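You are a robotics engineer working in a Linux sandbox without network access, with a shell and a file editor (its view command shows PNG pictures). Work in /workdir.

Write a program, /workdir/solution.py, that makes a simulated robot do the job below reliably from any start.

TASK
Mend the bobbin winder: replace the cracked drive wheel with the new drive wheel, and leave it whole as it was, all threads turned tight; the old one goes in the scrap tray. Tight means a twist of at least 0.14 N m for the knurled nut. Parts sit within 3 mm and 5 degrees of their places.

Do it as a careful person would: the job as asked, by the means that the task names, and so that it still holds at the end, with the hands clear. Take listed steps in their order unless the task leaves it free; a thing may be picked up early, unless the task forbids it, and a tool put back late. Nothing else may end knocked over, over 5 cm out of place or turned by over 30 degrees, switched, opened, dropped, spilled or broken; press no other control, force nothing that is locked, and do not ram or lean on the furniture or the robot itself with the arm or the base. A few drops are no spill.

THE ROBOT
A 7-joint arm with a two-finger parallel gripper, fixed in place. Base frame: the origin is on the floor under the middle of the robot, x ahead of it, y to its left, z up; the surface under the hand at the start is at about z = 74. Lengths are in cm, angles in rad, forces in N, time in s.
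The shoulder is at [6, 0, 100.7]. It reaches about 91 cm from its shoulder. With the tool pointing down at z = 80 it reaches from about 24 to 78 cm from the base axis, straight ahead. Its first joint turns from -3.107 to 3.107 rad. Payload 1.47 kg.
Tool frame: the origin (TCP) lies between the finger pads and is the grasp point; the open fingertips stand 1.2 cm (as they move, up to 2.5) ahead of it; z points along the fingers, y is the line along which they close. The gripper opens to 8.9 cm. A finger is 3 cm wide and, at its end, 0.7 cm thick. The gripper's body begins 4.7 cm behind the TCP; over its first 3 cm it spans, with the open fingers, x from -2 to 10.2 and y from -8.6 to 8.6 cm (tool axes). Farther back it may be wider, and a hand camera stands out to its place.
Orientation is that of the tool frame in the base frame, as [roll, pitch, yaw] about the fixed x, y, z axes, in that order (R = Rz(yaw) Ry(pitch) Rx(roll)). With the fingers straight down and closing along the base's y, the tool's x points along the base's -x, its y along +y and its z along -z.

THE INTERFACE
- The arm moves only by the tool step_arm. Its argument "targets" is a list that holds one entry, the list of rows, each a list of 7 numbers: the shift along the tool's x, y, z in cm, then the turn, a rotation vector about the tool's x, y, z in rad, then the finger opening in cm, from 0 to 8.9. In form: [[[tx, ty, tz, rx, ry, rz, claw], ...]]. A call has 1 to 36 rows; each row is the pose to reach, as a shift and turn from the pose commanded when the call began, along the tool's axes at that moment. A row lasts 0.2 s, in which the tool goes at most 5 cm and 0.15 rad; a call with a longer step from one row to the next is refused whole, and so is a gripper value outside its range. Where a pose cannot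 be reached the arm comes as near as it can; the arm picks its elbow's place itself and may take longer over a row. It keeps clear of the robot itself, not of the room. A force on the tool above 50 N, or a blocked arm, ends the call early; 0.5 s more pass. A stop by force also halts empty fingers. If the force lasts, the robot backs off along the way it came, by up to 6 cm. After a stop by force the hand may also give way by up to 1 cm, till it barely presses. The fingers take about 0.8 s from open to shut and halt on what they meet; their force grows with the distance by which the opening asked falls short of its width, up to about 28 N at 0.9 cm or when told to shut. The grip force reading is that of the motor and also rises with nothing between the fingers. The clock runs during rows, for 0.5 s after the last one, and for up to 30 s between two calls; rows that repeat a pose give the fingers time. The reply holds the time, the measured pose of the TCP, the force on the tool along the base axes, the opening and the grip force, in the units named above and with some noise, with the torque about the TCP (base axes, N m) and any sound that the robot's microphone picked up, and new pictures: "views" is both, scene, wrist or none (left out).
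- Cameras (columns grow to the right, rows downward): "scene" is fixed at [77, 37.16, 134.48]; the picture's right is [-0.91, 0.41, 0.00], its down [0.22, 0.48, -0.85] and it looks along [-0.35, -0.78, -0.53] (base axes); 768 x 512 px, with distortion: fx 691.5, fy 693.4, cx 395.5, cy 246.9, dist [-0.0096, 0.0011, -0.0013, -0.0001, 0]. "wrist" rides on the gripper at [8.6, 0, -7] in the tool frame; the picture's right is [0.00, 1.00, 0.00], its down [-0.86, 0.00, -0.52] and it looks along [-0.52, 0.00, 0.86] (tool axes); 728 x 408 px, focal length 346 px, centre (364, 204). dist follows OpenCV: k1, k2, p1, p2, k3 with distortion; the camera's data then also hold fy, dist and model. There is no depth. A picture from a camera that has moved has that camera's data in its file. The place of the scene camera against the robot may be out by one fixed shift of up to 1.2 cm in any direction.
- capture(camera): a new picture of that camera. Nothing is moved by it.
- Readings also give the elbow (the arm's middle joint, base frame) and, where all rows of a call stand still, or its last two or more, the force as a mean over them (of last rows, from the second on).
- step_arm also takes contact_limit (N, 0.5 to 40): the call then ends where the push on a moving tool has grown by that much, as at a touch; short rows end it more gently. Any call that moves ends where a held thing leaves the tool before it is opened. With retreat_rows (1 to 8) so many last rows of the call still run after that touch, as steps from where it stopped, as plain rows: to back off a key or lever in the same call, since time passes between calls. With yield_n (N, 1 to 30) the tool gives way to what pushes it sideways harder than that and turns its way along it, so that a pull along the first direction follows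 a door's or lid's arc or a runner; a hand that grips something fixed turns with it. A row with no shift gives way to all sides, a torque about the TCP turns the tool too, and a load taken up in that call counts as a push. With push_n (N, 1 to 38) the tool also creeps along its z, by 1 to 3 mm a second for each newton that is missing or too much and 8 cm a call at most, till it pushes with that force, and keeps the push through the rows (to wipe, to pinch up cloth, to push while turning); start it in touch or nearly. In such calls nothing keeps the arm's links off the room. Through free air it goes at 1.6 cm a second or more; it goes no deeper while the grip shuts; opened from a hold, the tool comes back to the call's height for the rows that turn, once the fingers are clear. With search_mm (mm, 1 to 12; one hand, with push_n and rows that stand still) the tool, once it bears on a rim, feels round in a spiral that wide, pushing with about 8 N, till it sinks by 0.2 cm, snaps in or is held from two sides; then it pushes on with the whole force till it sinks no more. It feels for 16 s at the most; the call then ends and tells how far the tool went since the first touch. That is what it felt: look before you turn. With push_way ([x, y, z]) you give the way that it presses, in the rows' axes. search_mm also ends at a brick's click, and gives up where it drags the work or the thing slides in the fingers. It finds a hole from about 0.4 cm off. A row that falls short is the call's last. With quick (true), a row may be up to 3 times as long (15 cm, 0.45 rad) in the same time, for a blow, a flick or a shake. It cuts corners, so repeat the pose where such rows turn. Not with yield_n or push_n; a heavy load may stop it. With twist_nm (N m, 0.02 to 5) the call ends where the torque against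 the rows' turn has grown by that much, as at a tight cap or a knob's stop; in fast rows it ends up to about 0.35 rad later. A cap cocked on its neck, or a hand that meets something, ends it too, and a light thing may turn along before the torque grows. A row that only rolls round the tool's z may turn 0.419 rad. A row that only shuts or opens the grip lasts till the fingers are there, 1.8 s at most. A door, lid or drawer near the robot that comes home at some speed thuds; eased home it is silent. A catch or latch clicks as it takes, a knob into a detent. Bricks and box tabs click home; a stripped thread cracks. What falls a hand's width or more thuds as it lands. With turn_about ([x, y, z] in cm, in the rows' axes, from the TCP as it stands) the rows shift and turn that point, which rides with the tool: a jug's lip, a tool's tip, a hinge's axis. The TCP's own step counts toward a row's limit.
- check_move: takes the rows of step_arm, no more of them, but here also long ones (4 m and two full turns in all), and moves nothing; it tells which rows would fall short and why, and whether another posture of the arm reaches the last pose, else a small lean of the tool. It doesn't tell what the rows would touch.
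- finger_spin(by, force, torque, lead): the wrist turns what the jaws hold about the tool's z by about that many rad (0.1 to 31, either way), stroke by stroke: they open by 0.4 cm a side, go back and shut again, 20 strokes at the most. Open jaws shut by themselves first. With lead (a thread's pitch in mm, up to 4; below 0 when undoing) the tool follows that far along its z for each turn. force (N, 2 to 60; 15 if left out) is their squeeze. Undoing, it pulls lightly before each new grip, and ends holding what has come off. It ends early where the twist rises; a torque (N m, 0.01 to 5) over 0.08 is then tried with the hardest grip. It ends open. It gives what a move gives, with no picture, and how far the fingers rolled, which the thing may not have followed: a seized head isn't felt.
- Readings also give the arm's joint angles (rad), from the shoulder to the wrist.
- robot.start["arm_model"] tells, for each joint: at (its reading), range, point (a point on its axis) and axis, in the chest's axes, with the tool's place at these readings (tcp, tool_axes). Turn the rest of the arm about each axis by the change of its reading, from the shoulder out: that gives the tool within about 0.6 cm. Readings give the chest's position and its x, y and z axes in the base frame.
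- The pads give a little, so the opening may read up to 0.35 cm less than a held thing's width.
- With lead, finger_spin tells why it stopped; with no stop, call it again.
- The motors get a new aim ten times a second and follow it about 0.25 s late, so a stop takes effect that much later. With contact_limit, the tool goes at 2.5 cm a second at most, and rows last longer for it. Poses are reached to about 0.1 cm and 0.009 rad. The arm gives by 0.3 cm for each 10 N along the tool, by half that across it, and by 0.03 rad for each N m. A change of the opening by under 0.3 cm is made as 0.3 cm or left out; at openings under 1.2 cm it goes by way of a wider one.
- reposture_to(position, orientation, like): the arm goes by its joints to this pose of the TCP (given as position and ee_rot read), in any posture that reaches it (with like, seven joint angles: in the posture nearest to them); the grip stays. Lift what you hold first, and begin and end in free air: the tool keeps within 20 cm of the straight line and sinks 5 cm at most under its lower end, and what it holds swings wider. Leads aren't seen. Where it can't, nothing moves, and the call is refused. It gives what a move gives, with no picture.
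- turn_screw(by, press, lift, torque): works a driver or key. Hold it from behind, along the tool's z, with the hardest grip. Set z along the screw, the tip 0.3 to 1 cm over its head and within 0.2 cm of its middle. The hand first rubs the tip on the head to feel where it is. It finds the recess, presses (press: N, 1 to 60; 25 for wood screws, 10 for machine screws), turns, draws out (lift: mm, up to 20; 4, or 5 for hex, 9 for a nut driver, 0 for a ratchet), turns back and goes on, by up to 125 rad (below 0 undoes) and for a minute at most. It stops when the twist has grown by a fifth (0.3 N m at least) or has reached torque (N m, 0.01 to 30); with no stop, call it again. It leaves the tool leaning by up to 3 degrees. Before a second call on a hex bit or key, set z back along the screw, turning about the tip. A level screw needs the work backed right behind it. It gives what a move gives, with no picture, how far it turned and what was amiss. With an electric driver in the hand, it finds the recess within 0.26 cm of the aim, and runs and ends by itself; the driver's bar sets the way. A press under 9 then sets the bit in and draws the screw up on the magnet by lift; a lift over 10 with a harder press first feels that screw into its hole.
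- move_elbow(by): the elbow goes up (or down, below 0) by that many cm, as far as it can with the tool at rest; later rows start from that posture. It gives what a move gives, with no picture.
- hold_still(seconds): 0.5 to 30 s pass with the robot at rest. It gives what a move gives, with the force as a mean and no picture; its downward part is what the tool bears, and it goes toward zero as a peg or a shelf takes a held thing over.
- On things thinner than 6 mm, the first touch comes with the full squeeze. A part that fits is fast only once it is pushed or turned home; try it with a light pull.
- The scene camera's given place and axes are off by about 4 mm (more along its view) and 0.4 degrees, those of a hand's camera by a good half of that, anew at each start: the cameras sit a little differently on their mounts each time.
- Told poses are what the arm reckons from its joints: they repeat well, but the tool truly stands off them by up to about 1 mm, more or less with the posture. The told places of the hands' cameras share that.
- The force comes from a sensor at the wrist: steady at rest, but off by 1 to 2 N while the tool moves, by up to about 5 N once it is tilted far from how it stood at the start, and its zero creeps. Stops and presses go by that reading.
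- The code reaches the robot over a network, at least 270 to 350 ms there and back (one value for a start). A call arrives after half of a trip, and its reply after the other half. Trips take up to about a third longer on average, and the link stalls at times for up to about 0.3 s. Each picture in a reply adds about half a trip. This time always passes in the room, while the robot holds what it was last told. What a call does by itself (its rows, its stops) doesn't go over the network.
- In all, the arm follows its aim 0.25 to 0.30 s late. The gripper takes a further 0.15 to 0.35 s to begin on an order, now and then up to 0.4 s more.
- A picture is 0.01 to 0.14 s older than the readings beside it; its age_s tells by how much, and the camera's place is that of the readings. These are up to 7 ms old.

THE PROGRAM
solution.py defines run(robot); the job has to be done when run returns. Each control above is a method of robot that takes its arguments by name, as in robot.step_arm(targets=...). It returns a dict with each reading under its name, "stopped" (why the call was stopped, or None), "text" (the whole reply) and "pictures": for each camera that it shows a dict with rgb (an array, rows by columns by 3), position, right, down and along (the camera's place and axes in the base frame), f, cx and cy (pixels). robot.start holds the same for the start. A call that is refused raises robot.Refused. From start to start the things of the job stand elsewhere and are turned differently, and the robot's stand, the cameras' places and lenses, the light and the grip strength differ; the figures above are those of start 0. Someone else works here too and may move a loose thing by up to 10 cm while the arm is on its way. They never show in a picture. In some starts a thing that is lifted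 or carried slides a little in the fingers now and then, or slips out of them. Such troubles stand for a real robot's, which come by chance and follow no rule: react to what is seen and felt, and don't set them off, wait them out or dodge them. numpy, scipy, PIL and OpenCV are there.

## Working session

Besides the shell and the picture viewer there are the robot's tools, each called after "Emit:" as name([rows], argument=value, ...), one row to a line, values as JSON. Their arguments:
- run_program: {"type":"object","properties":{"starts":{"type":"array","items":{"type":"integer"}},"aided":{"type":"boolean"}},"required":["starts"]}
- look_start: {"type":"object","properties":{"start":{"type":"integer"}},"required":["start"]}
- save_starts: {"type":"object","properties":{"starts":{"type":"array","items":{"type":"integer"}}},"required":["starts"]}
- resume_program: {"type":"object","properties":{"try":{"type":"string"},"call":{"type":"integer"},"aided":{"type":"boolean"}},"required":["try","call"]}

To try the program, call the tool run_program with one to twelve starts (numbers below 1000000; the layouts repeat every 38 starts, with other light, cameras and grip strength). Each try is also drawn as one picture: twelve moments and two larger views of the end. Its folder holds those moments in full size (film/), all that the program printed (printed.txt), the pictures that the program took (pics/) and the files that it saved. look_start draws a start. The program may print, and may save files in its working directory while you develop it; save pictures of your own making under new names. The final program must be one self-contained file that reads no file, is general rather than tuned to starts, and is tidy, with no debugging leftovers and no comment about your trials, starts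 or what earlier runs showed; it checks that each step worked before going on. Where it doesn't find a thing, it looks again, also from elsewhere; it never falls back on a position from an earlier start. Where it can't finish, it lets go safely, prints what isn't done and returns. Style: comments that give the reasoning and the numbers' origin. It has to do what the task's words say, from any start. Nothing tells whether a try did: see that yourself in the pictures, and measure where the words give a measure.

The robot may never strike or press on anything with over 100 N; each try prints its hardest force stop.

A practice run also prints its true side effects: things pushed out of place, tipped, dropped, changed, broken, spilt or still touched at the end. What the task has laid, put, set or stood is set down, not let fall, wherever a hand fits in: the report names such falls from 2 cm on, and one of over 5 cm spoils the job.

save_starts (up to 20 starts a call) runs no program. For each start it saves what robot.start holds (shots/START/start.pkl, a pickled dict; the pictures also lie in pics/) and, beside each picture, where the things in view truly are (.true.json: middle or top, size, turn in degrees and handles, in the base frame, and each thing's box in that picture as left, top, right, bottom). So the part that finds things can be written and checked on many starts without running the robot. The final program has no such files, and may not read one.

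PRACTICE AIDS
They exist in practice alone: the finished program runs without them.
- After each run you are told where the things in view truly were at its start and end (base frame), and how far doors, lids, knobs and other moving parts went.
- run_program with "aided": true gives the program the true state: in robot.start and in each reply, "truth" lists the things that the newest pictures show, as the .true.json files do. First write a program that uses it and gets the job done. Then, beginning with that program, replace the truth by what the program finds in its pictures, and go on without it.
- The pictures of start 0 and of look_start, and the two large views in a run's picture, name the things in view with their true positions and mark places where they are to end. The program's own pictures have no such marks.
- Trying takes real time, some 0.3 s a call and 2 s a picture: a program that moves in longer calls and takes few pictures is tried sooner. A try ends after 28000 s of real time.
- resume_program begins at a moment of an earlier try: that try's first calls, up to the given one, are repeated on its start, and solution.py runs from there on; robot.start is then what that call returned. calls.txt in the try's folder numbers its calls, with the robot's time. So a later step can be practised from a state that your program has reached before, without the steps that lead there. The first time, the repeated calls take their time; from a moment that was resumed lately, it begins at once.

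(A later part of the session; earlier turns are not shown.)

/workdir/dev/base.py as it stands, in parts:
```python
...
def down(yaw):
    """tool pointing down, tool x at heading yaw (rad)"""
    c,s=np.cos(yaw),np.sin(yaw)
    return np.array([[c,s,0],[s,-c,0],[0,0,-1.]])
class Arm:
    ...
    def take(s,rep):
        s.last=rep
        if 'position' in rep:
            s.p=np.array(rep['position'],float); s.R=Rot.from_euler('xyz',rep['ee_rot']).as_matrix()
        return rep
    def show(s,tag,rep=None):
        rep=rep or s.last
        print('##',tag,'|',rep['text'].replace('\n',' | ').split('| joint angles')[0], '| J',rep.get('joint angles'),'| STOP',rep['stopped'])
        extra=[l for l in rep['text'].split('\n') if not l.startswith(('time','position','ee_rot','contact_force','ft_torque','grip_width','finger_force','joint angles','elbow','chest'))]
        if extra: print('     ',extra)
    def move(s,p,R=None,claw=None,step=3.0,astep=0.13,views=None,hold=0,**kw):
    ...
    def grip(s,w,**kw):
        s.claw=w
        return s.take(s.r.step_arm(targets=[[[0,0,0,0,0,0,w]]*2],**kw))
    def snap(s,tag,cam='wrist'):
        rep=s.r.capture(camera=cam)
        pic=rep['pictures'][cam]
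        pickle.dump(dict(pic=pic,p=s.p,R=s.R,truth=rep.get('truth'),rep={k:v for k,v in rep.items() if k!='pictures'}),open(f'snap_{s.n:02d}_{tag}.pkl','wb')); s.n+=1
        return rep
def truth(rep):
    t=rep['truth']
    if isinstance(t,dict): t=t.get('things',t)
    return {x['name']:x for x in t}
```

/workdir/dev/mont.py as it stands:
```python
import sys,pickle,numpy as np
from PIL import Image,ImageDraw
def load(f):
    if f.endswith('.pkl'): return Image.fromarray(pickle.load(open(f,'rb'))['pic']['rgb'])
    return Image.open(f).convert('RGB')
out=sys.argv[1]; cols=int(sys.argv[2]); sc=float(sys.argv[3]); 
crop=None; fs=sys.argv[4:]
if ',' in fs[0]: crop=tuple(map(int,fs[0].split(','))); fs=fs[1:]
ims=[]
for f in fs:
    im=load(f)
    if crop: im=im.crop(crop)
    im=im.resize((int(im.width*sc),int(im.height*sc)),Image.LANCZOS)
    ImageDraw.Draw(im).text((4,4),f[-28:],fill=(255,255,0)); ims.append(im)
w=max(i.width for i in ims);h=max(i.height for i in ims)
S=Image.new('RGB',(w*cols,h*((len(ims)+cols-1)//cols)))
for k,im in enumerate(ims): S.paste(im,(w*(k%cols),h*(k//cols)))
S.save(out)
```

View /tmp/a.png

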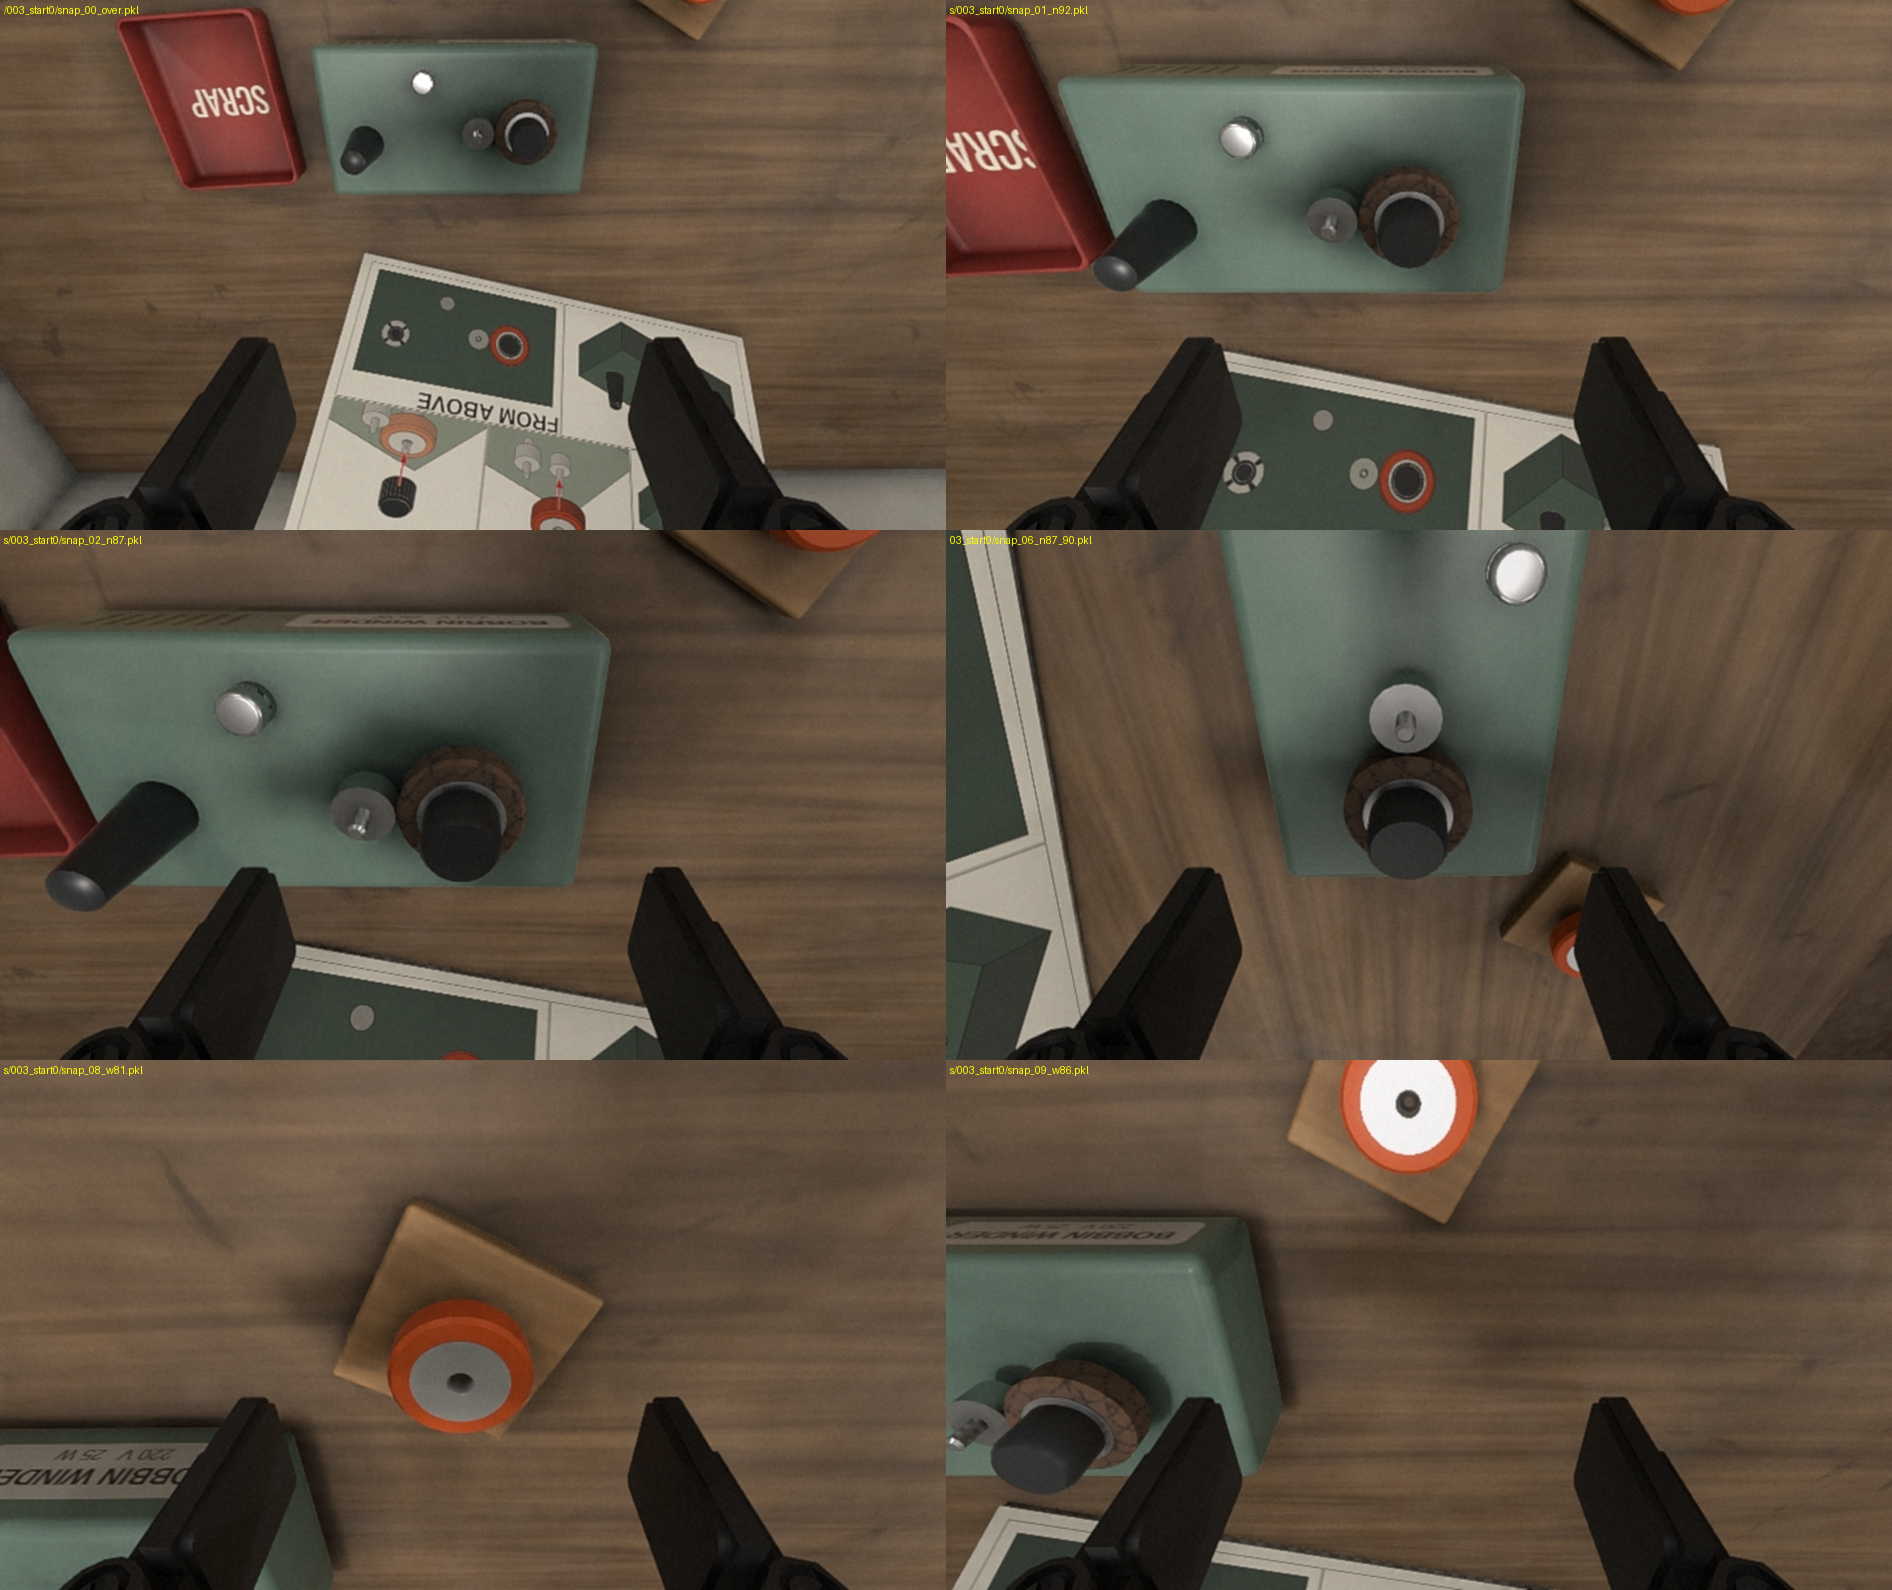

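```bash
cd /workdir; cat > dev/e2.py <<'E'
def run(robot):
    a=Arm(robot)
    T=truth(robot.start)
    nut=np.array(T['knurled nut']['centre']); nw=np.array(T['new drive wheel']['centre'])
    y0=np.radians(225); D=down(y0)
    a.move([a.p[0],a.p[1],106]); 
    a.move([nut[0],nut[1],100],D); a.show('over'); 
    a.move([nut[0],nut[1],87],D,claw=1.2); a.show('n'); 
    a.move([nut[0],nut[1],84],D,step=0.15,contact_limit=3); a.show('touch nut'); 
    a.move([nut[0],nut[1],88],D); a.grip(3.8)
    a.move([nut[0],nut[1],84.5],D,step=0.5,contact_limit=5); a.show('around'); a.snap('around')
    a.take(robot.finger_spin(by=-6.0,force=20,torque=0.5,lead=-1.0)); a.show('spin1'); a.snap('spin1')
    a.take(robot.finger_spin(by=-31.0,force=15,lead=-1.0)); a.show('spin2'); a.snap('spin2'); a.snap('spin2s','scene')
E
cat dev/base.py dev/e2.py > solution.py
```

```text
(no output)
```

Emit:
run_program(starts=[0], aided=true)

```text
start 0: the program ran to its end; ended at 110 s after 13 calls; force stops 0; side effects: none; picture: runs/004_start0/film.png
truly, at the start (base frame, cm): new drive wheel middle [51.3, -13.1, 76.8], turned -73.0 degrees; knurled nut middle [49.9, -28.6, 82.5], turned -135.0 degrees; cracked drive wheel middle [49.9, -28.6, 80.9], turned -135.0 degrees; winder scrap top [32.4, -44.8, 74.4], turned -132.0 degrees; scrap tray middle [32.4, -44.8, 75.5], turned -132.0 degrees; bobbin winder middle [46.3, -32.2, 79.0], turned -135.0 degrees
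truly, at the end (base frame, cm): new drive wheel middle [51.3, -13.1, 76.8], turned -73.0 degrees; knurled nut middle [49.9, -28.6, 82.9], turned -22.0 degrees; cracked drive wheel middle [49.9, -28.6, 80.9], turned -135.0 degrees; winder scrap top [32.4, -44.8, 74.4], turned -132.0 degrees; bobbin winder middle [46.3, -32.2, 79.0], turned -135.0 degrees; peg block middle [51.3, -13.1, 75.3], turned -163.0 degrees; scrap tray middle [32.4, -44.8, 75.5], turned -132.0 degrees; leaflet middle [72.1, -46.2, 87.3], turned -150.0 degrees
## over | time: 4.8 | position: [49.98, -28.6, 99.92] | ee_rot: [-3.141, 0.0, -2.36] | contact_force: [0.5, -0.5, -0.3] | ft_torque: [0.06, 0.05, 0.0] | grip_width: 8.87 | finger_force: 0.1  | J [-0.949, 0.178, 0.407, 1.745, -0.075, 1.234, 1.836] | STOP None
      ["joints allow a turn about the tool's z of: [1.222, -5.411]"]
## n | time: 6.7 | position: [49.86, -28.57, 87.1] | ee_rot: [3.138, 0.0, -2.353] | contact_force: [-0.1, -0.1, 0.1] | ft_torque: [0.01, -0.02, 0.01] | grip_width: 1.16 | finger_force: 0.0  | J [-0.977, 0.314, 0.431, 1.962, -0.164, 0.904, 1.89] | STOP None
      ["joints allow a turn about the tool's z of: [1.222, -5.411]"]
## touch nut | time: 9.6 | position: [49.85, -28.6, 85.93] | ee_rot: [3.138, 0.0, -2.353] | contact_force: [-0.2, 0.0, 0.8] | ft_torque: [0.03, -0.01, 0.0] | grip_width: 1.16 | finger_force: 0.1  | J [-0.97, 0.332, 0.422, 1.972, -0.175, 0.874, 1.895] | STOP stopped in row 10: the force on the tool changed by as much as was asked; the commanded pose now lies on the row's line, as far along as the tool got
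      ["joints allow a turn about the tool's z of: [1.222, -5.411]", "stopped in row 10: the force on the tool changed by as much as was asked; the commanded pose now lies on the row's line, as far along as the tool got"]
## around | time: 15.2 | position: [49.86, -28.62, 84.46] | ee_rot: [3.136, 0.0, -2.353] | contact_force: [0.0, 0.1, 0.0] | ft_torque: [-0.02, -0.01, -0.01] | grip_width: 3.76 | finger_force: 0.0  | J [-0.951, 0.358, 0.4, 1.983, -0.183, 0.841, 1.901] | STOP None
      ["joints allow a turn about the tool's z of: [1.222, -5.411]"]
## spin1 | time: 41.6 | position: [49.83, -28.66, 84.56] | ee_rot: [3.139, 0.005, 0.502] | contact_force: [-0.2, -0.2, -0.1] | mean force: [-0.22, -0.15, -0.12] | ft_torque: [0.03, -0.04, 0.01] | grip_width: 3.81 | finger_force: 0.0  | J [-1.136, 0.391, 0.604, 1.983, -0.298, 0.855, -0.871] | STOP None
      ['mean force: [-0.22, -0.15, -0.12]', 'fingers rolled: -6.004', 'strokes: 3']
## spin2 | time: 108.7 | position: [49.8, -28.66, 84.75] | ee_rot: [3.131, 0.007, 2.77] | contact_force: [-0.2, -0.1, 0.1] | mean force: [-0.27, 0.01, 0.11] | ft_torque: [0.02, -0.03, 0.0] | grip_width: 3.81 | finger_force: 0.1  | J [-1.335, 0.452, 0.82, 1.979, -0.412, 0.881, -3.068] | STOP None
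      ['mean force: [-0.27, 0.01, 0.11]', 'fingers rolled: -14.835', 'strokes: 6']
```

```bash
cd /workdir; R=runs/004_start0; cat $R/calls.txt; python3 dev/mont.py /tmp/a.png 2 1.0 $R/snap_0*; python3 -c "
import pickle,glob
for f in sorted(glob.glob('$R/snap*')):
    d=pickle.load(open(f,'rb')); print(f,[t for t in d['truth'] if 'nut' in t['name']])
"
```

```text
1 1.2 s step_arm
2 4.8 s step_arm
3 6.7 s step_arm
4 9.6 s step_arm
5 10.8 s step_arm
6 12.7 s step_arm
7 15.2 s step_arm
8 15.5 s capture
9 41.6 s finger_spin
10 41.9 s capture
11 108.7 s finger_spin
12 109.0 s capture
13 109.5 s capture
runs/004_start0/snap_00_around.pkl [{'name': 'knurled nut', 'centre': [49.9, -28.6, 82.5], 'size': [2.6, 2.5, 1.8], 'yaw': -135.0, 'tilt': 0, 'foot_top_z': [81.6, 83.4]}]
runs/004_start0/snap_01_spin1.pkl [{'name': 'knurled nut', 'centre': [49.9, -28.6, 82.6], 'size': [2.6, 2.5, 1.8], 'yaw': -152.0, 'tilt': 0, 'foot_top_z': [81.7, 83.5]}]
runs/004_start0/snap_02_spin2.pkl [{'name': 'knurled nut', 'centre': [49.9, -28.6, 82.9], 'size': [2.6, 2.5, 1.8], 'yaw': -22.0, 'tilt': 0, 'foot_top_z': [82.0, 83.8]}]
runs/004_start0/snap_03_spin2s.pkl [{'name': 'knurled nut', 'centre': [49.9, -28.6, 82.9], 'size': [2.6, 2.5, 1.8], 'yaw': -22.0, 'tilt': 0, 'foot_top_z': [82.0, 83.8]}]
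```

View /tmp/a.png

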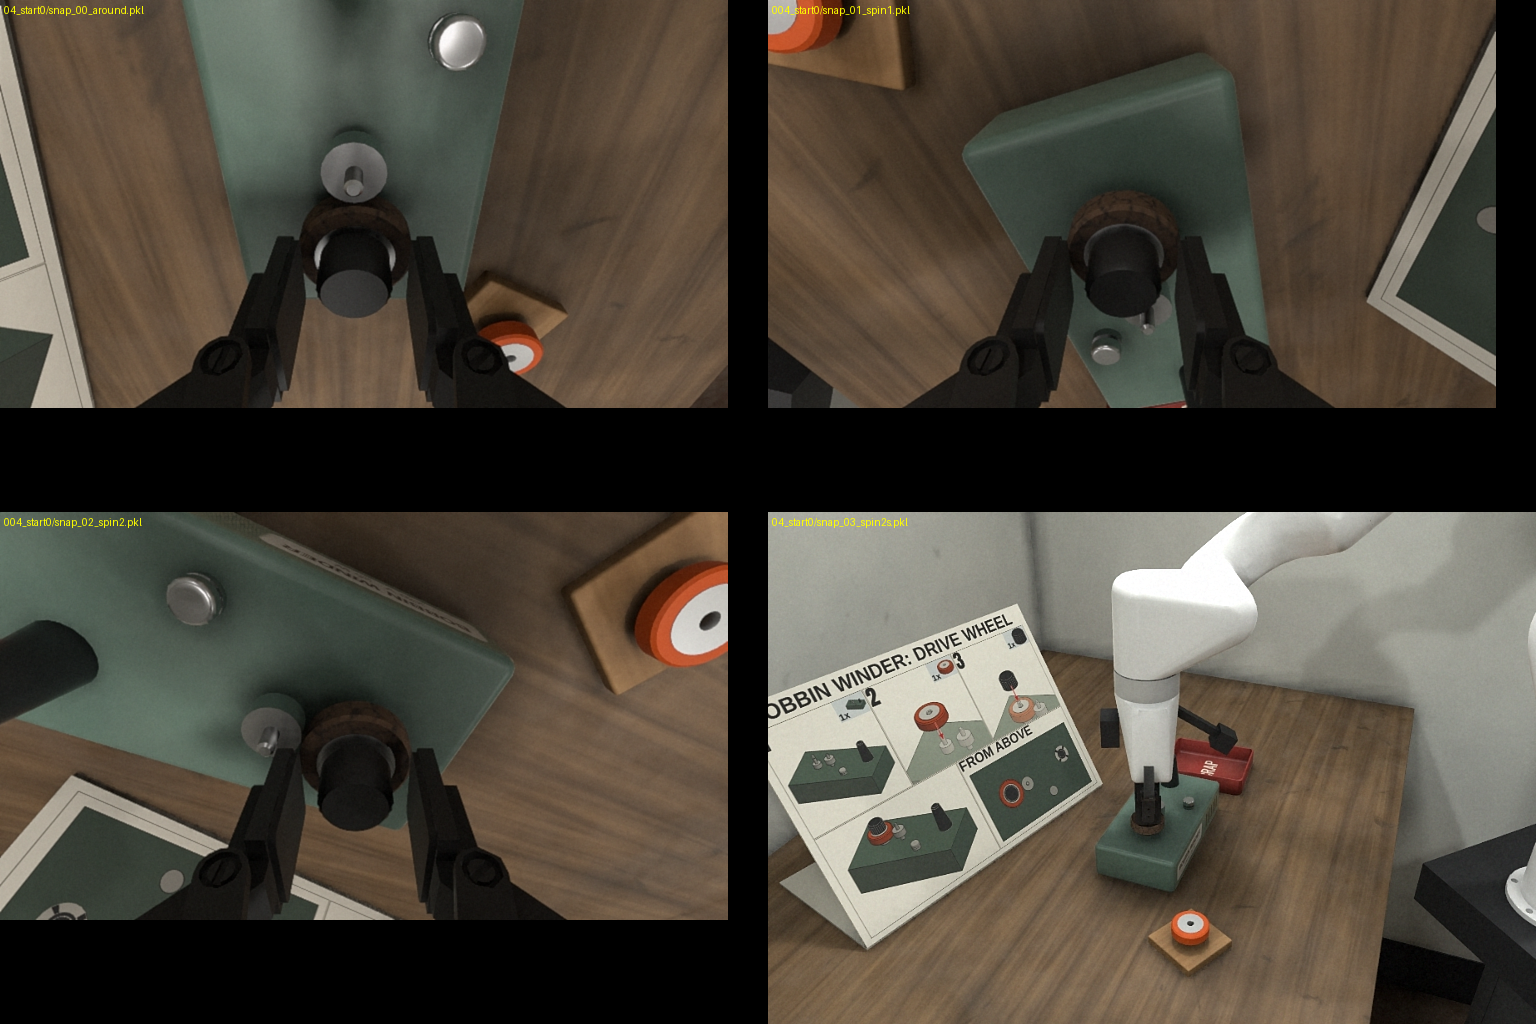

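```bash
cd /workdir; cat > dev/e3.py <<'E'
def run(robot):
    a=Arm(robot)
    for k in range(4):
        r=a.take(robot.finger_spin(by=-31.0,force=15,lead=-1.0)); a.show('spin'); s=a.snap('spin')
        print([t for t in s['truth'] if 'nut' in t['name']])
        if r['stopped'] or r['grip_width']<2.8: break
    a.claw=0
    a.move(a.p+[0,0,3],step=0.5); a.show('lift'); s=a.snap('lift'); print(s['truth'])
    a.move(a.p+[0,0,0],down(np.radians(225))); a.show('lift'); s=a.snap('lift')
    a.move(a.p+[3,-3,0]); a.show('lift'); s=a.snap('lift');a.snap('s','scene')
E
cat dev/base.py dev/e3.py > solution.py
```

```text
(no output)
```

Emit:
resume_program(try="runs/004_start0", call=11, aided=true)

```text
start 0: the program ran to its end; ended at 212 s after 11 calls; force stops 0; side effects: winder nut is still touched; picture: runs/005_start0/film.png
truly, at the start (base frame, cm): new drive wheel middle [51.3, -13.1, 76.8], turned -73.0 degrees; knurled nut middle [49.9, -28.6, 82.5], turned -135.0 degrees; cracked drive wheel middle [49.9, -28.6, 80.9], turned -135.0 degrees; winder scrap top [32.4, -44.8, 74.4], turned -132.0 degrees; scrap tray middle [32.4, -44.8, 75.5], turned -132.0 degrees; bobbin winder middle [46.3, -32.2, 79.0], turned -135.0 degrees
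truly, at the end (base frame, cm): new drive wheel middle [51.3, -13.1, 76.8], turned -73.0 degrees; knurled nut middle [50.0, -28.8, 86.7], turned 8.0 degrees; cracked drive wheel middle [49.9, -28.6, 80.9], turned -135.0 degrees; winder scrap top [32.4, -44.8, 74.4], turned -132.0 degrees; bobbin winder middle [46.3, -32.2, 79.0], turned -135.0 degrees; peg block middle [51.3, -13.1, 75.3], turned -163.0 degrees; scrap tray middle [32.4, -44.8, 75.5], turned -132.0 degrees; leaflet middle [72.1, -46.2, 87.3], turned -150.0 degrees
come off its thread and is still held']
[{'name': 'knurled nut', 'centre': [49.8, -28.7, 83.7], 'size': [2.6, 2.5, 1.8], 'yaw': -21.0, 'tilt': 1, 'foot_top_z': [82.7, 84.6]}]
## lift | time: 206.8 | position: [49.78, -28.69, 88.54] | ee_rot: [3.14, -0.005, 2.778] | contact_force: [0.1, -0.2, -0.1] | ft_torque: [0.03, 0.01, -0.02] | grip_width: 2.48 | finger_force: 27.6  | J [-1.443, 0.436, 0.963, 1.93, -0.424, 0.998, -3.065] | STOP None
      ["joints allow a turn about the tool's z of: [6.283, -0.349]"]
[{'name': 'new drive wheel', 'centre': [51.3, -13.1, 76.8], 'size': [4.4, 4.4, 1.4], 'yaw': -73.0, 'tilt': 0, 'foot_top_z': [76.1, 77.5]}, {'name': 'knurled nut', 'centre': [49.9, -28.7, 86.7], 'size': [2.6, 2.5, 1.8], 'yaw': -21.0, 'tilt': 1, 'foot_top_z': [85.7, 87.6]}, {'name': 'cracked drive wheel', 'centre': [49.9, -28.6, 80.9], 'size': [4.4, 4.4, 1.4], 'yaw': -135.0, 'tilt': 0, 'foot_top_z': [80.2, 81.6]}, {'name': 'winder scrap', 'top': [32.4, -44.8, 74.4], 'size': [9.4, 12.4], 'yaw': -132.0}, {'name': 'bobbin winder', 'centre': [46.3, -32.2, 79.0], 'size': [20.0, 11.0, 10.0], 'yaw': -135.0, 'tilt': 0, 'foot_top_z': [74.0, 84.0]}, {'name': 'peg block', 'centre': [51.3, -13.1, 75.3], 'size': [7.0, 7.0, 2.6], 'yaw': -163.0, 'tilt': 0, 'foot_top_z':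 [74.0, 76.6]}, {'name': 'scrap tray', 'centre': [32.4, -44.8, 75.5], 'size': [10.0, 13.0, 3.0], 'yaw': -132.0, 'tilt': 0, 'foot_top_z': [74.0, 77.0]}, {'name': 'leaflet', 'centre': [72.1, -46.2, 87.3], 'size': [42.0, 19.3, 26.5], 'yaw': -150.0, 'tilt': 0, 'foot_top_z': [74.0, 100.5]}]
## lift | time: 209.3 | position: [49.78, -28.74, 88.52] | ee_rot: [3.141, -0.006, -3.011] | contact_force: [-0.2, 0.0, 0.0] | ft_torque: [0.02, -0.03, -0.01] | grip_width: 2.48 | finger_force: 27.8  | J [-1.63, 1.587, 1.899, 1.833, -1.499, 1.897, -3.06] | STOP None
      ['out of reach, approached as far as the arm can: row 5 (row 5: joint 7 at its end (1 is at the shoulder); short by 0.0 cm and 0.14 rad)', "joints allow a turn about the tool's z of: [6.109, 0.0]"]
## lift | time: 210.9 | position: [49.92, -28.83, 88.5] | ee_rot: [3.141, -0.006, -3.009] | contact_force: [0.0, -0.2, -0.2] | ft_torque: [0.04, 0.01, 0.0] | grip_width: 2.48 | finger_force: 27.6  | J [-1.587, 1.688, 1.976, 1.826, -1.587, 1.997, -3.061] | STOP None
      ['out of reach, approached as far as the arm can: row 1 (row 1: joint 7 at its end (1 is at the shoulder); short by 1.9 cm and 0.0 rad)', "joints allow a turn about the tool's z of: [6.109, 0.0]"]
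```

```bash
cd /workdir; R=runs/005_start0; head -c 1800 $R/printed.txt; python3 dev/mont.py /tmp/a.png 2 1.2 $R/snap_0[0-3]*; ls $R
```

```text
## spin | time: 171.7 | position: [49.88, -28.69, 84.92] | ee_rot: [3.134, 0.002, 2.777] | contact_force: [0.0, 0.0, 0.1] | mean force: [-0.17, -0.12, 0.09] | ft_torque: [0.01, -0.01, 0.0] | grip_width: 3.81 | finger_force: 0.1  | J [-1.351, 0.464, 0.845, 1.969, -0.433, 0.897, -3.06] | STOP None
      ['mean force: [-0.17, -0.12, 0.09]', 'fingers rolled: -12.566', 'strokes: 5']
[{'name': 'knurled nut', 'centre': [49.9, -28.6, 83.1], 'size': [2.6, 2.5, 1.8], 'yaw': -21.0, 'tilt': 0, 'foot_top_z': [82.2, 84.0]}]
## spin | time: 204.2 | position: [49.75, -28.71, 85.43] | ee_rot: [3.14, -0.005, 2.778] | contact_force: [-0.2, 0.0, 0.1] | ft_torque: [0.02, -0.03, 0.0] | grip_width: 2.48 | finger_force: 27.6  | J [-1.347, 0.452, 0.843, 1.963, -0.422, 0.916, -3.068] | STOP it has come off its thread and is still held
      ['fingers rolled: -6.283', 'strokes: 3', 'stopped: it has come off its thread and is still held']
[{'name': 'knurled nut', 'centre': [49.8, -28.7, 83.7], 'size': [2.6, 2.5, 1.8], 'yaw': -21.0, 'tilt': 1, 'foot_top_z': [82.7, 84.6]}]
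## lift | time: 206.8 | position: [49.78, -28.69, 88.54] | ee_rot: [3.14, -0.005, 2.778] | contact_force: [0.1, -0.2, -0.1] | ft_torque: [0.03, 0.01, -0.02] | grip_width: 2.48 | finger_force: 27.6  | J [-1.443, 0.436, 0.963, 1.93, -0.424, 0.998, -3.065] | STOP None
      ["joints allow a turn about the tool's z of: [6.283, -0.349]"]
[{'name': 'new drive wheel', 'centre': [51.3, -13.1, 76.8], 'size': [4.4, 4.4, 1.4], 'yaw': -73.0, 'tilt': 0, 'foot_top_z': [76.1, 77.5]}, {'name': 'knurled nut', 'centre': [49.9, -28.7, 86.7], 'size': [2.6, 2.5, 1.8], 'yaw': -21.0, 'tilt': 1, 'foot_top_z': [85.7, 87.6]}, {'name': 'cracked drive wheel', 'centre': [49.9, -28.6, 80.9], 'size': [4.4, 4.4, 1.4], 'yaw': -135.0, 'tilt': 0, 'foot_top_z': [80.calls.txt
film
film.png
pics
printed.txt
snap_00_spin.pkl
snap_01_spin.pkl
snap_02_lift.pkl
snap_03_lift.pkl
snap_04_lift.pkl
snap_05_s.pkl
solution.py
```

View /tmp/a.png

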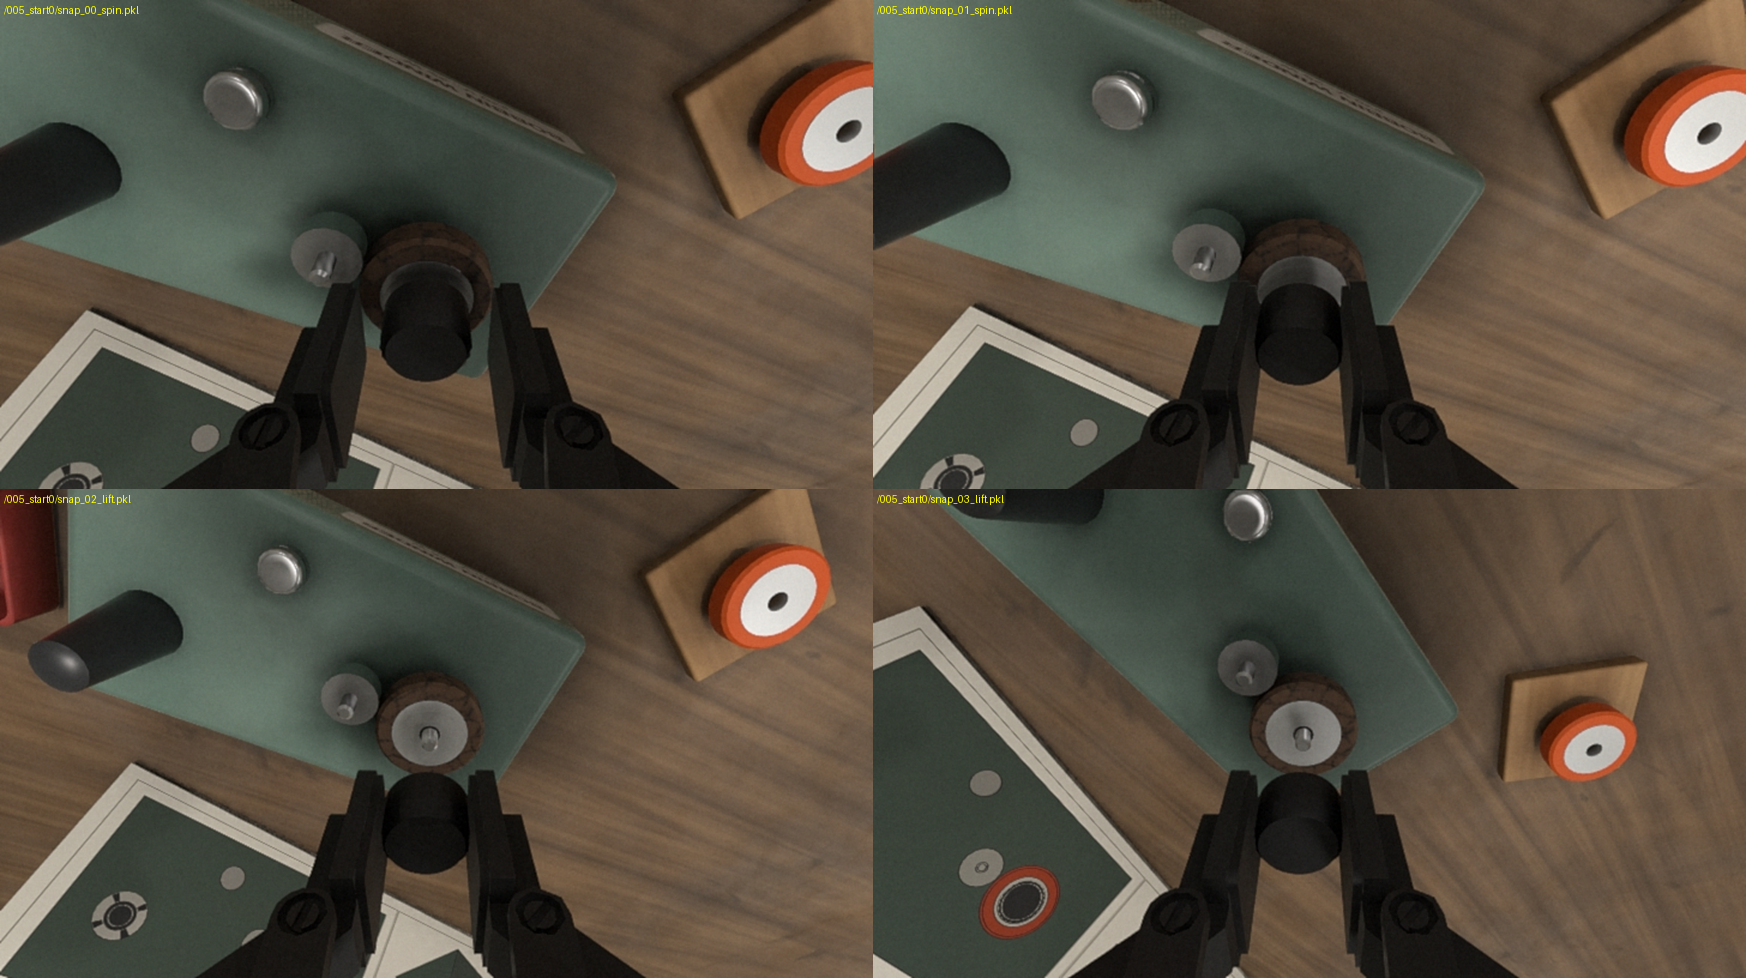

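```bash
cd /workdir; python3 - <<'E'
import pickle,numpy as np
from scipy.spatial.transform import Rotation as Rot
for i in range(0,38,3):
    s=pickle.load(open(f'shots/{i}/start.pkl','rb')); w=s['pictures']['wrist']; R=Rot.from_euler('xyz',s['ee_rot']).as_matrix()
    print(i,np.round(R.T@(w['position']-s['position']),2),np.round(R.T@w['along'],3),w['f'],w['cx'],w['cy'],w['rgb'].shape,w.get('dist'),s['pictures']['scene']['f'],s['pictures']['scene']['rgb'].shape,np.round(s['pictures']['scene'].get('dist'),3),s['joint angles'])
E
cat > dev/e4.py <<'E'
def roll(a,ang):
    n=int(np.ceil(abs(ang)/0.4))
    a.take(a.r.step_arm(targets=[[[0,0,0,0,0,ang*k/n,a.claw] for k in range(1,n+1)]]))
def tr(s,name): return [(t['centre'],t['yaw'],t['tilt']) for t in s['truth'] if name in t['name']]
def run(robot):
    a=Arm(robot); a.claw=0
    nut=np.array([49.9,-28.6,0]); nw=np.array([51.3,-13.1,0]); tray=np.array([32.4,-44.8,0]); D=down(np.radians(225)); Z=np.array([0,0,1.])
    a.move(a.p+[0,0,3],step=0.5); roll(a,5.1); a.show('rolled')
    a.move(nut+88*Z,D); a.show('D'); a.snap('nut_over')
    p0=a.p.copy()
    for d in [0.02]*5+[-0.02]*5+[0.05]*3+[-0.05]*3+[0]*3:
        a.take(robot.step_arm(targets=[[[d,0,0,0,0,0,0]]])); print(d,np.round(a.R.T@(a.p-p0),3),a.last['ee_rot'],a.last['joint angles'])
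    park=np.array([42,-20.,0])
    a.move(park+88*Z,D); a.move(park+78*Z,D); a.snap('nut_low')
    a.move(park+75*Z,D,step=0.15,contact_limit=3); a.show('nut down'); 
    a.grip(4.0); a.snap('nut_rel'); a.move(park+88*Z,D,claw=6); print(tr(a.snap('parked'),'nut'))
    a.move(nut+88*Z,D); a.snap('old_over'); a.move(nut+85*Z,D); a.snap('old_over85')
    a.move(nut+82.6*Z,D,step=0.4,contact_limit=5); a.show('round old'); a.snap('round_old')
    a.grip(0); a.show('grip old'); a.snap('grip_old')
    for k in range(4):
        a.move(a.p+0.7*Z,step=0.2,contact_limit=30); a.show('lift old')
    a.move(nut+90*Z,D); print(tr(a.snap('old_up'),'crack'))
    a.move(tray+90*Z,D); a.snap('old_tray');  a.move(tray+80*Z,D); a.move(tray+75*Z,D,step=0.15,contact_limit=3); a.show('in tray')
    a.grip(5.4); a.move(tray+90*Z,D,claw=5.4); print(tr(a.snap('left_tray'),'crack'))
    a.move(nut+90*Z,D,claw=6.5); a.snap('stud90'); a.move(nut+86*Z,D); a.snap('stud86');  a.move(nut+90*Z,D)
    a.move(nw+90*Z,D); a.move(nw+82*Z,D); a.snap('new_over'); a.move(nw+78.5*Z,D,step=0.4,contact_limit=5); a.show('round new'); a.snap('round_new')
    a.grip(0); a.show('grip new'); a.snap('grip_new')
    for k in range(3):
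        a.move(a.p+0.7*Z,step=0.2,contact_limit=30); a.show('lift new')
    a.move(nw+90*Z,D); print(tr(a.snap('new_up'),'new'))
    a.move(nut+90*Z,D); a.snap('new_90'); a.move(nut+85.5*Z,D); a.show('above');  print(tr(a.snap('new_855'),'new'))
    for k in range(8):
        r=a.move(nut+(85-0.4*k)*Z,D,step=0.1,contact_limit=6); a.show('in')
        if r['stopped']: break
    print(tr(a.snap('new_in'),'new'))
E
cat dev/base.py dev/e4.py > solution.py; cat runs/005_start0/calls.txt | sed -n 10,18p
```

```text
0 [ 8.5   0.03 -7.01] [-0.516  0.     0.857] 345.8 364.0 204.0 (408, 728, 3) None 691.5 (512, 768, 3) [-0.01   0.001 -0.001 -0.     0.   ] [-1.426, -0.41, 0.005, 2.32, 0.002, 1.234, 1.719]
3 [ 8.51  0.03 -7.02] [-0.516  0.     0.857] 345.8 364.0 204.0 (408, 728, 3) None 626.5 (512, 768, 3) [-0.01   0.001 -0.001 -0.     0.   ] [-1.136, -0.188, -0.007, 2.019, 0.0, 1.311, 1.998]
6 [ 8.53  0.   -7.02] [-0.517 -0.     0.856] 345.8 364.0 204.0 (408, 728, 3) None 691.5 (512, 768, 3) [-0.01   0.001 -0.001 -0.     0.   ] [-0.696, -0.236, 0.143, 2.082, 0.035, 1.292, 2.576]
9 [ 8.58  0.05 -7.  ] [-0.517  0.002  0.856] 345.8 364.0 204.0 (408, 728, 3) None 691.5 (512, 768, 3) [-0.01   0.001 -0.001 -0.     0.   ] [-1.48, -0.344, -0.003, 2.04, -0.002, 1.447, 1.658]
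12 [ 8.49 -0.   -7.03] [-0.517 -0.     0.856] 345.8 364.0 204.0 (408, 728, 3) None 679.5 (512, 768, 3) [-0.01   0.001 -0.001 -0.     0.   ] [-1.321, -0.019, -0.028, 1.709, -0.002, 1.452, 1.791]
15 [ 8.64 -0.01 -7.03] [-0.517  0.002  0.856] 345.8 364.0 204.0 (408, 728, 3) None 691.5 (512, 768, 3) [-0.01   0.001 -0.001 -0.     0.   ] [-1.143, 0.01, -0.021, 1.831, 0.0, 1.3, 1.977]
18 [ 8.63 -0.03 -7.03] [-0.517  0.001  0.856] 345.8 364.0 204.0 (408, 728, 3) None 676.5 (512, 768, 3) [-0.01   0.001 -0.001 -0.     0.   ] [-0.674, -0.342, 0.073, 2.072, 0.024, 1.41, 2.534]
21 [ 8.54 -0.02 -7.02] [-0.516 -0.002  0.857] 345.8 364.0 204.0 (408, 728, 3) None 691.5 (512, 768, 3) [-0.01   0.001 -0.001 -0.     0.   ] [-1.709, -0.99, 0.714, 2.058, 0.611, 1.876, 2.084]
24 [ 8.56 -0.04 -7.  ] [-0.517  0.002  0.856] 345.8 364.0 204.0 (408, 728, 3) None 691.5 (512, 768, 3) [-0.01   0.001 -0.001 -0.     0.   ] [-1.133, -0.079, -0.021, 1.92, 0.0, 1.299, 1.988]
27 [ 8.59  0.05 -7.  ] [-0.517 -0.001  0.856] 345.8 364.0 204.0 (408, 728, 3) None 691.5 (512, 768, 3) [-0.01   0.001 -0.001 -0.     0.   ] [-1.257, -0.19, -0.023, 1.929, -0.005, 1.401, 1.862]
30 [ 8.53 -0.07 -7.02] [-0.516 -0.     0.857] 345.8 364.0 204.0 (408, 728, 3) None 659.6 (512, 768, 3) [-0.01   0.001 -0.001 -0.     0.   ] [1.321, -0.833, -0.763, 2.101, -0.541, 1.693, -2.466]
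33 [ 8.6   0.03 -7.  ] [-0.517 -0.001  0.856] 345.8 364.0 204.0 (408, 728, 3) None 691.5 (512, 768, 3) [-0.01   0.001 -0.001 -0.     0.   ] [-1.29, 0.04, 0.541, 1.698, -0.021, 1.408, 2.395]
36 [ 8.58 -0.08 -7.01] [-0.517  0.002  0.856] 345.8 364.0 204.0 (408, 728, 3) None 630.9 (512, 768, 3) [-0.01   0.001 -0.001 -0.     0.   ] [-0.763, -0.276, 0.398, 2.025, 0.11, 1.372, 2.742]
10 41.9 s capture
11 108.7 s finger_spin
12 171.7 s finger_spin
13 172.0 s capture
14 204.2 s finger_spin
15 204.6 s capture
16 206.8 s step_arm
17 207.1 s capture
18 209.3 s step_arm
```

Emit:
resume_program(try="runs/005_start0", call=14, aided=true)

```text
start 0: the program ran to its end; ended at 319 s after 82 calls; force stops 0; side effects: winder wheel is still touched; picture: runs/006_start0/film.png
truly, at the start (base frame, cm): new drive wheel middle [51.3, -13.1, 76.8], turned -73.0 degrees; knurled nut middle [49.9, -28.6, 82.5], turned -135.0 degrees; cracked drive wheel middle [49.9, -28.6, 80.9], turned -135.0 degrees; winder scrap top [32.4, -44.8, 74.4], turned -132.0 degrees; scrap tray middle [32.4, -44.8, 75.5], turned -132.0 degrees; bobbin winder middle [46.3, -32.2, 79.0], turned -135.0 degrees
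truly, at the end (base frame, cm): new drive wheel middle [49.8, -28.6, 80.9], turned -73.0 degrees; knurled nut middle [42.0, -20.0, 74.9], turned 45.0 degrees; cracked drive wheel middle [32.4, -44.8, 75.1], turned -135.0 degrees; winder scrap top [32.4, -44.8, 74.4], turned -132.0 degrees; bobbin winder middle [46.3, -32.2, 79.0], turned -135.0 degrees; peg block middle [51.3, -13.1, 75.3], turned -163.0 degrees; scrap tray middle [32.4, -44.8, 75.5], turned -132.0 degrees; leaflet middle [72.1, -46.2, 87.3], turned -150.0 degrees
: [0.02, 0.02, 0.0] | grip_width: 4.4 | finger_force: 27.4  | J [-0.745, 0.328, 0.18, 1.995, -0.077, 0.82, 1.834] | STOP None
      ["joints allow a turn about the tool's z of: [1.396, -5.411]"]
## in | time: 309.4 | position: [49.9, -28.62, 84.21] | ee_rot: [-3.136, 0.004, -2.358] | contact_force: [0.1, -0.1, -0.3] | ft_torque: [0.01, 0.02, -0.01] | grip_width: 4.4 | finger_force: 27.7  | J [-0.745, 0.335, 0.178, 1.997, -0.077, 0.812, 1.834] | STOP None
      ["joints allow a turn about the tool's z of: [1.396, -5.411]"]
## in | time: 311.3 | position: [49.94, -28.63, 83.96] | ee_rot: [3.14, -0.007, -2.358] | contact_force: [-0.4, 0.8, 2.1] | ft_torque: [0.04, 0.03, 0.0] | grip_width: 4.4 | finger_force: 27.5  | J [-0.737, 0.344, 0.173, 1.988, -0.091, 0.819, 1.847] | STOP None
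      ["joints allow a turn about the tool's z of: [1.396, -5.411]"]
## in | time: 313.4 | position: [49.92, -28.59, 83.3] | ee_rot: [3.138, 0.0, -2.35] | contact_force: [0.2, 0.0, -0.1] | ft_torque: [0.0, 0.03, 0.0] | grip_width: 4.4 | finger_force: 27.6  | J [-0.742, 0.356, 0.175, 1.995, -0.082, 0.803, 1.829] | STOP None
      ["joints allow a turn about the tool's z of: [1.396, -5.411]"]
## in | time: 315.1 | position: [49.89, -28.62, 82.95] | ee_rot: [3.138, 0.0, -2.358] | contact_force: [0.2, -0.1, -0.4] | ft_torque: [0.02, 0.04, 0.0] | grip_width: 4.4 | finger_force: 27.4  | J [-0.738, 0.361, 0.171, 1.997, -0.084, 0.794, 1.838] | STOP None
      ["joints allow a turn about the tool's z of: [1.396, -5.411]"]
## in | time: 316.8 | position: [49.88, -28.57, 82.68] | ee_rot: [-3.136, 0.004, -2.358] | contact_force: [0.1, 0.0, -0.4] | ft_torque: [0.01, 0.02, 0.0] | grip_width: 4.4 | finger_force: 28.0  | J [-0.738, 0.36, 0.171, 2.011, -0.082, 0.771, 1.838] | STOP None
      ["joints allow a turn about the tool's z of: [1.396, -5.411]"]
## in | time: 318.5 | position: [49.87, -28.55, 82.66] | ee_rot: [-3.136, 0.002, -2.358] | contact_force: [0.1, 0.4, 0.5] | ft_torque: [0.0, 0.04, 0.0] | grip_width: 4.4 | finger_force: 27.7  | J [-0.737, 0.361, 0.168, 2.011, -0.084, 0.771, 1.84] | STOP stopped in row 5: the force on the tool changed by as much as was asked; the commanded pose now lies on the row's line, as far along as the tool got
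      ["joints allow a turn about the tool's z of: [1.396, -5.411]", "stopped in row 5: the force on the tool changed by as much as was asked; the commanded pose now lies on the row's line, as far along as the tool got"]
[([49.8, -28.6, 80.9], -73.0, 0)]
```

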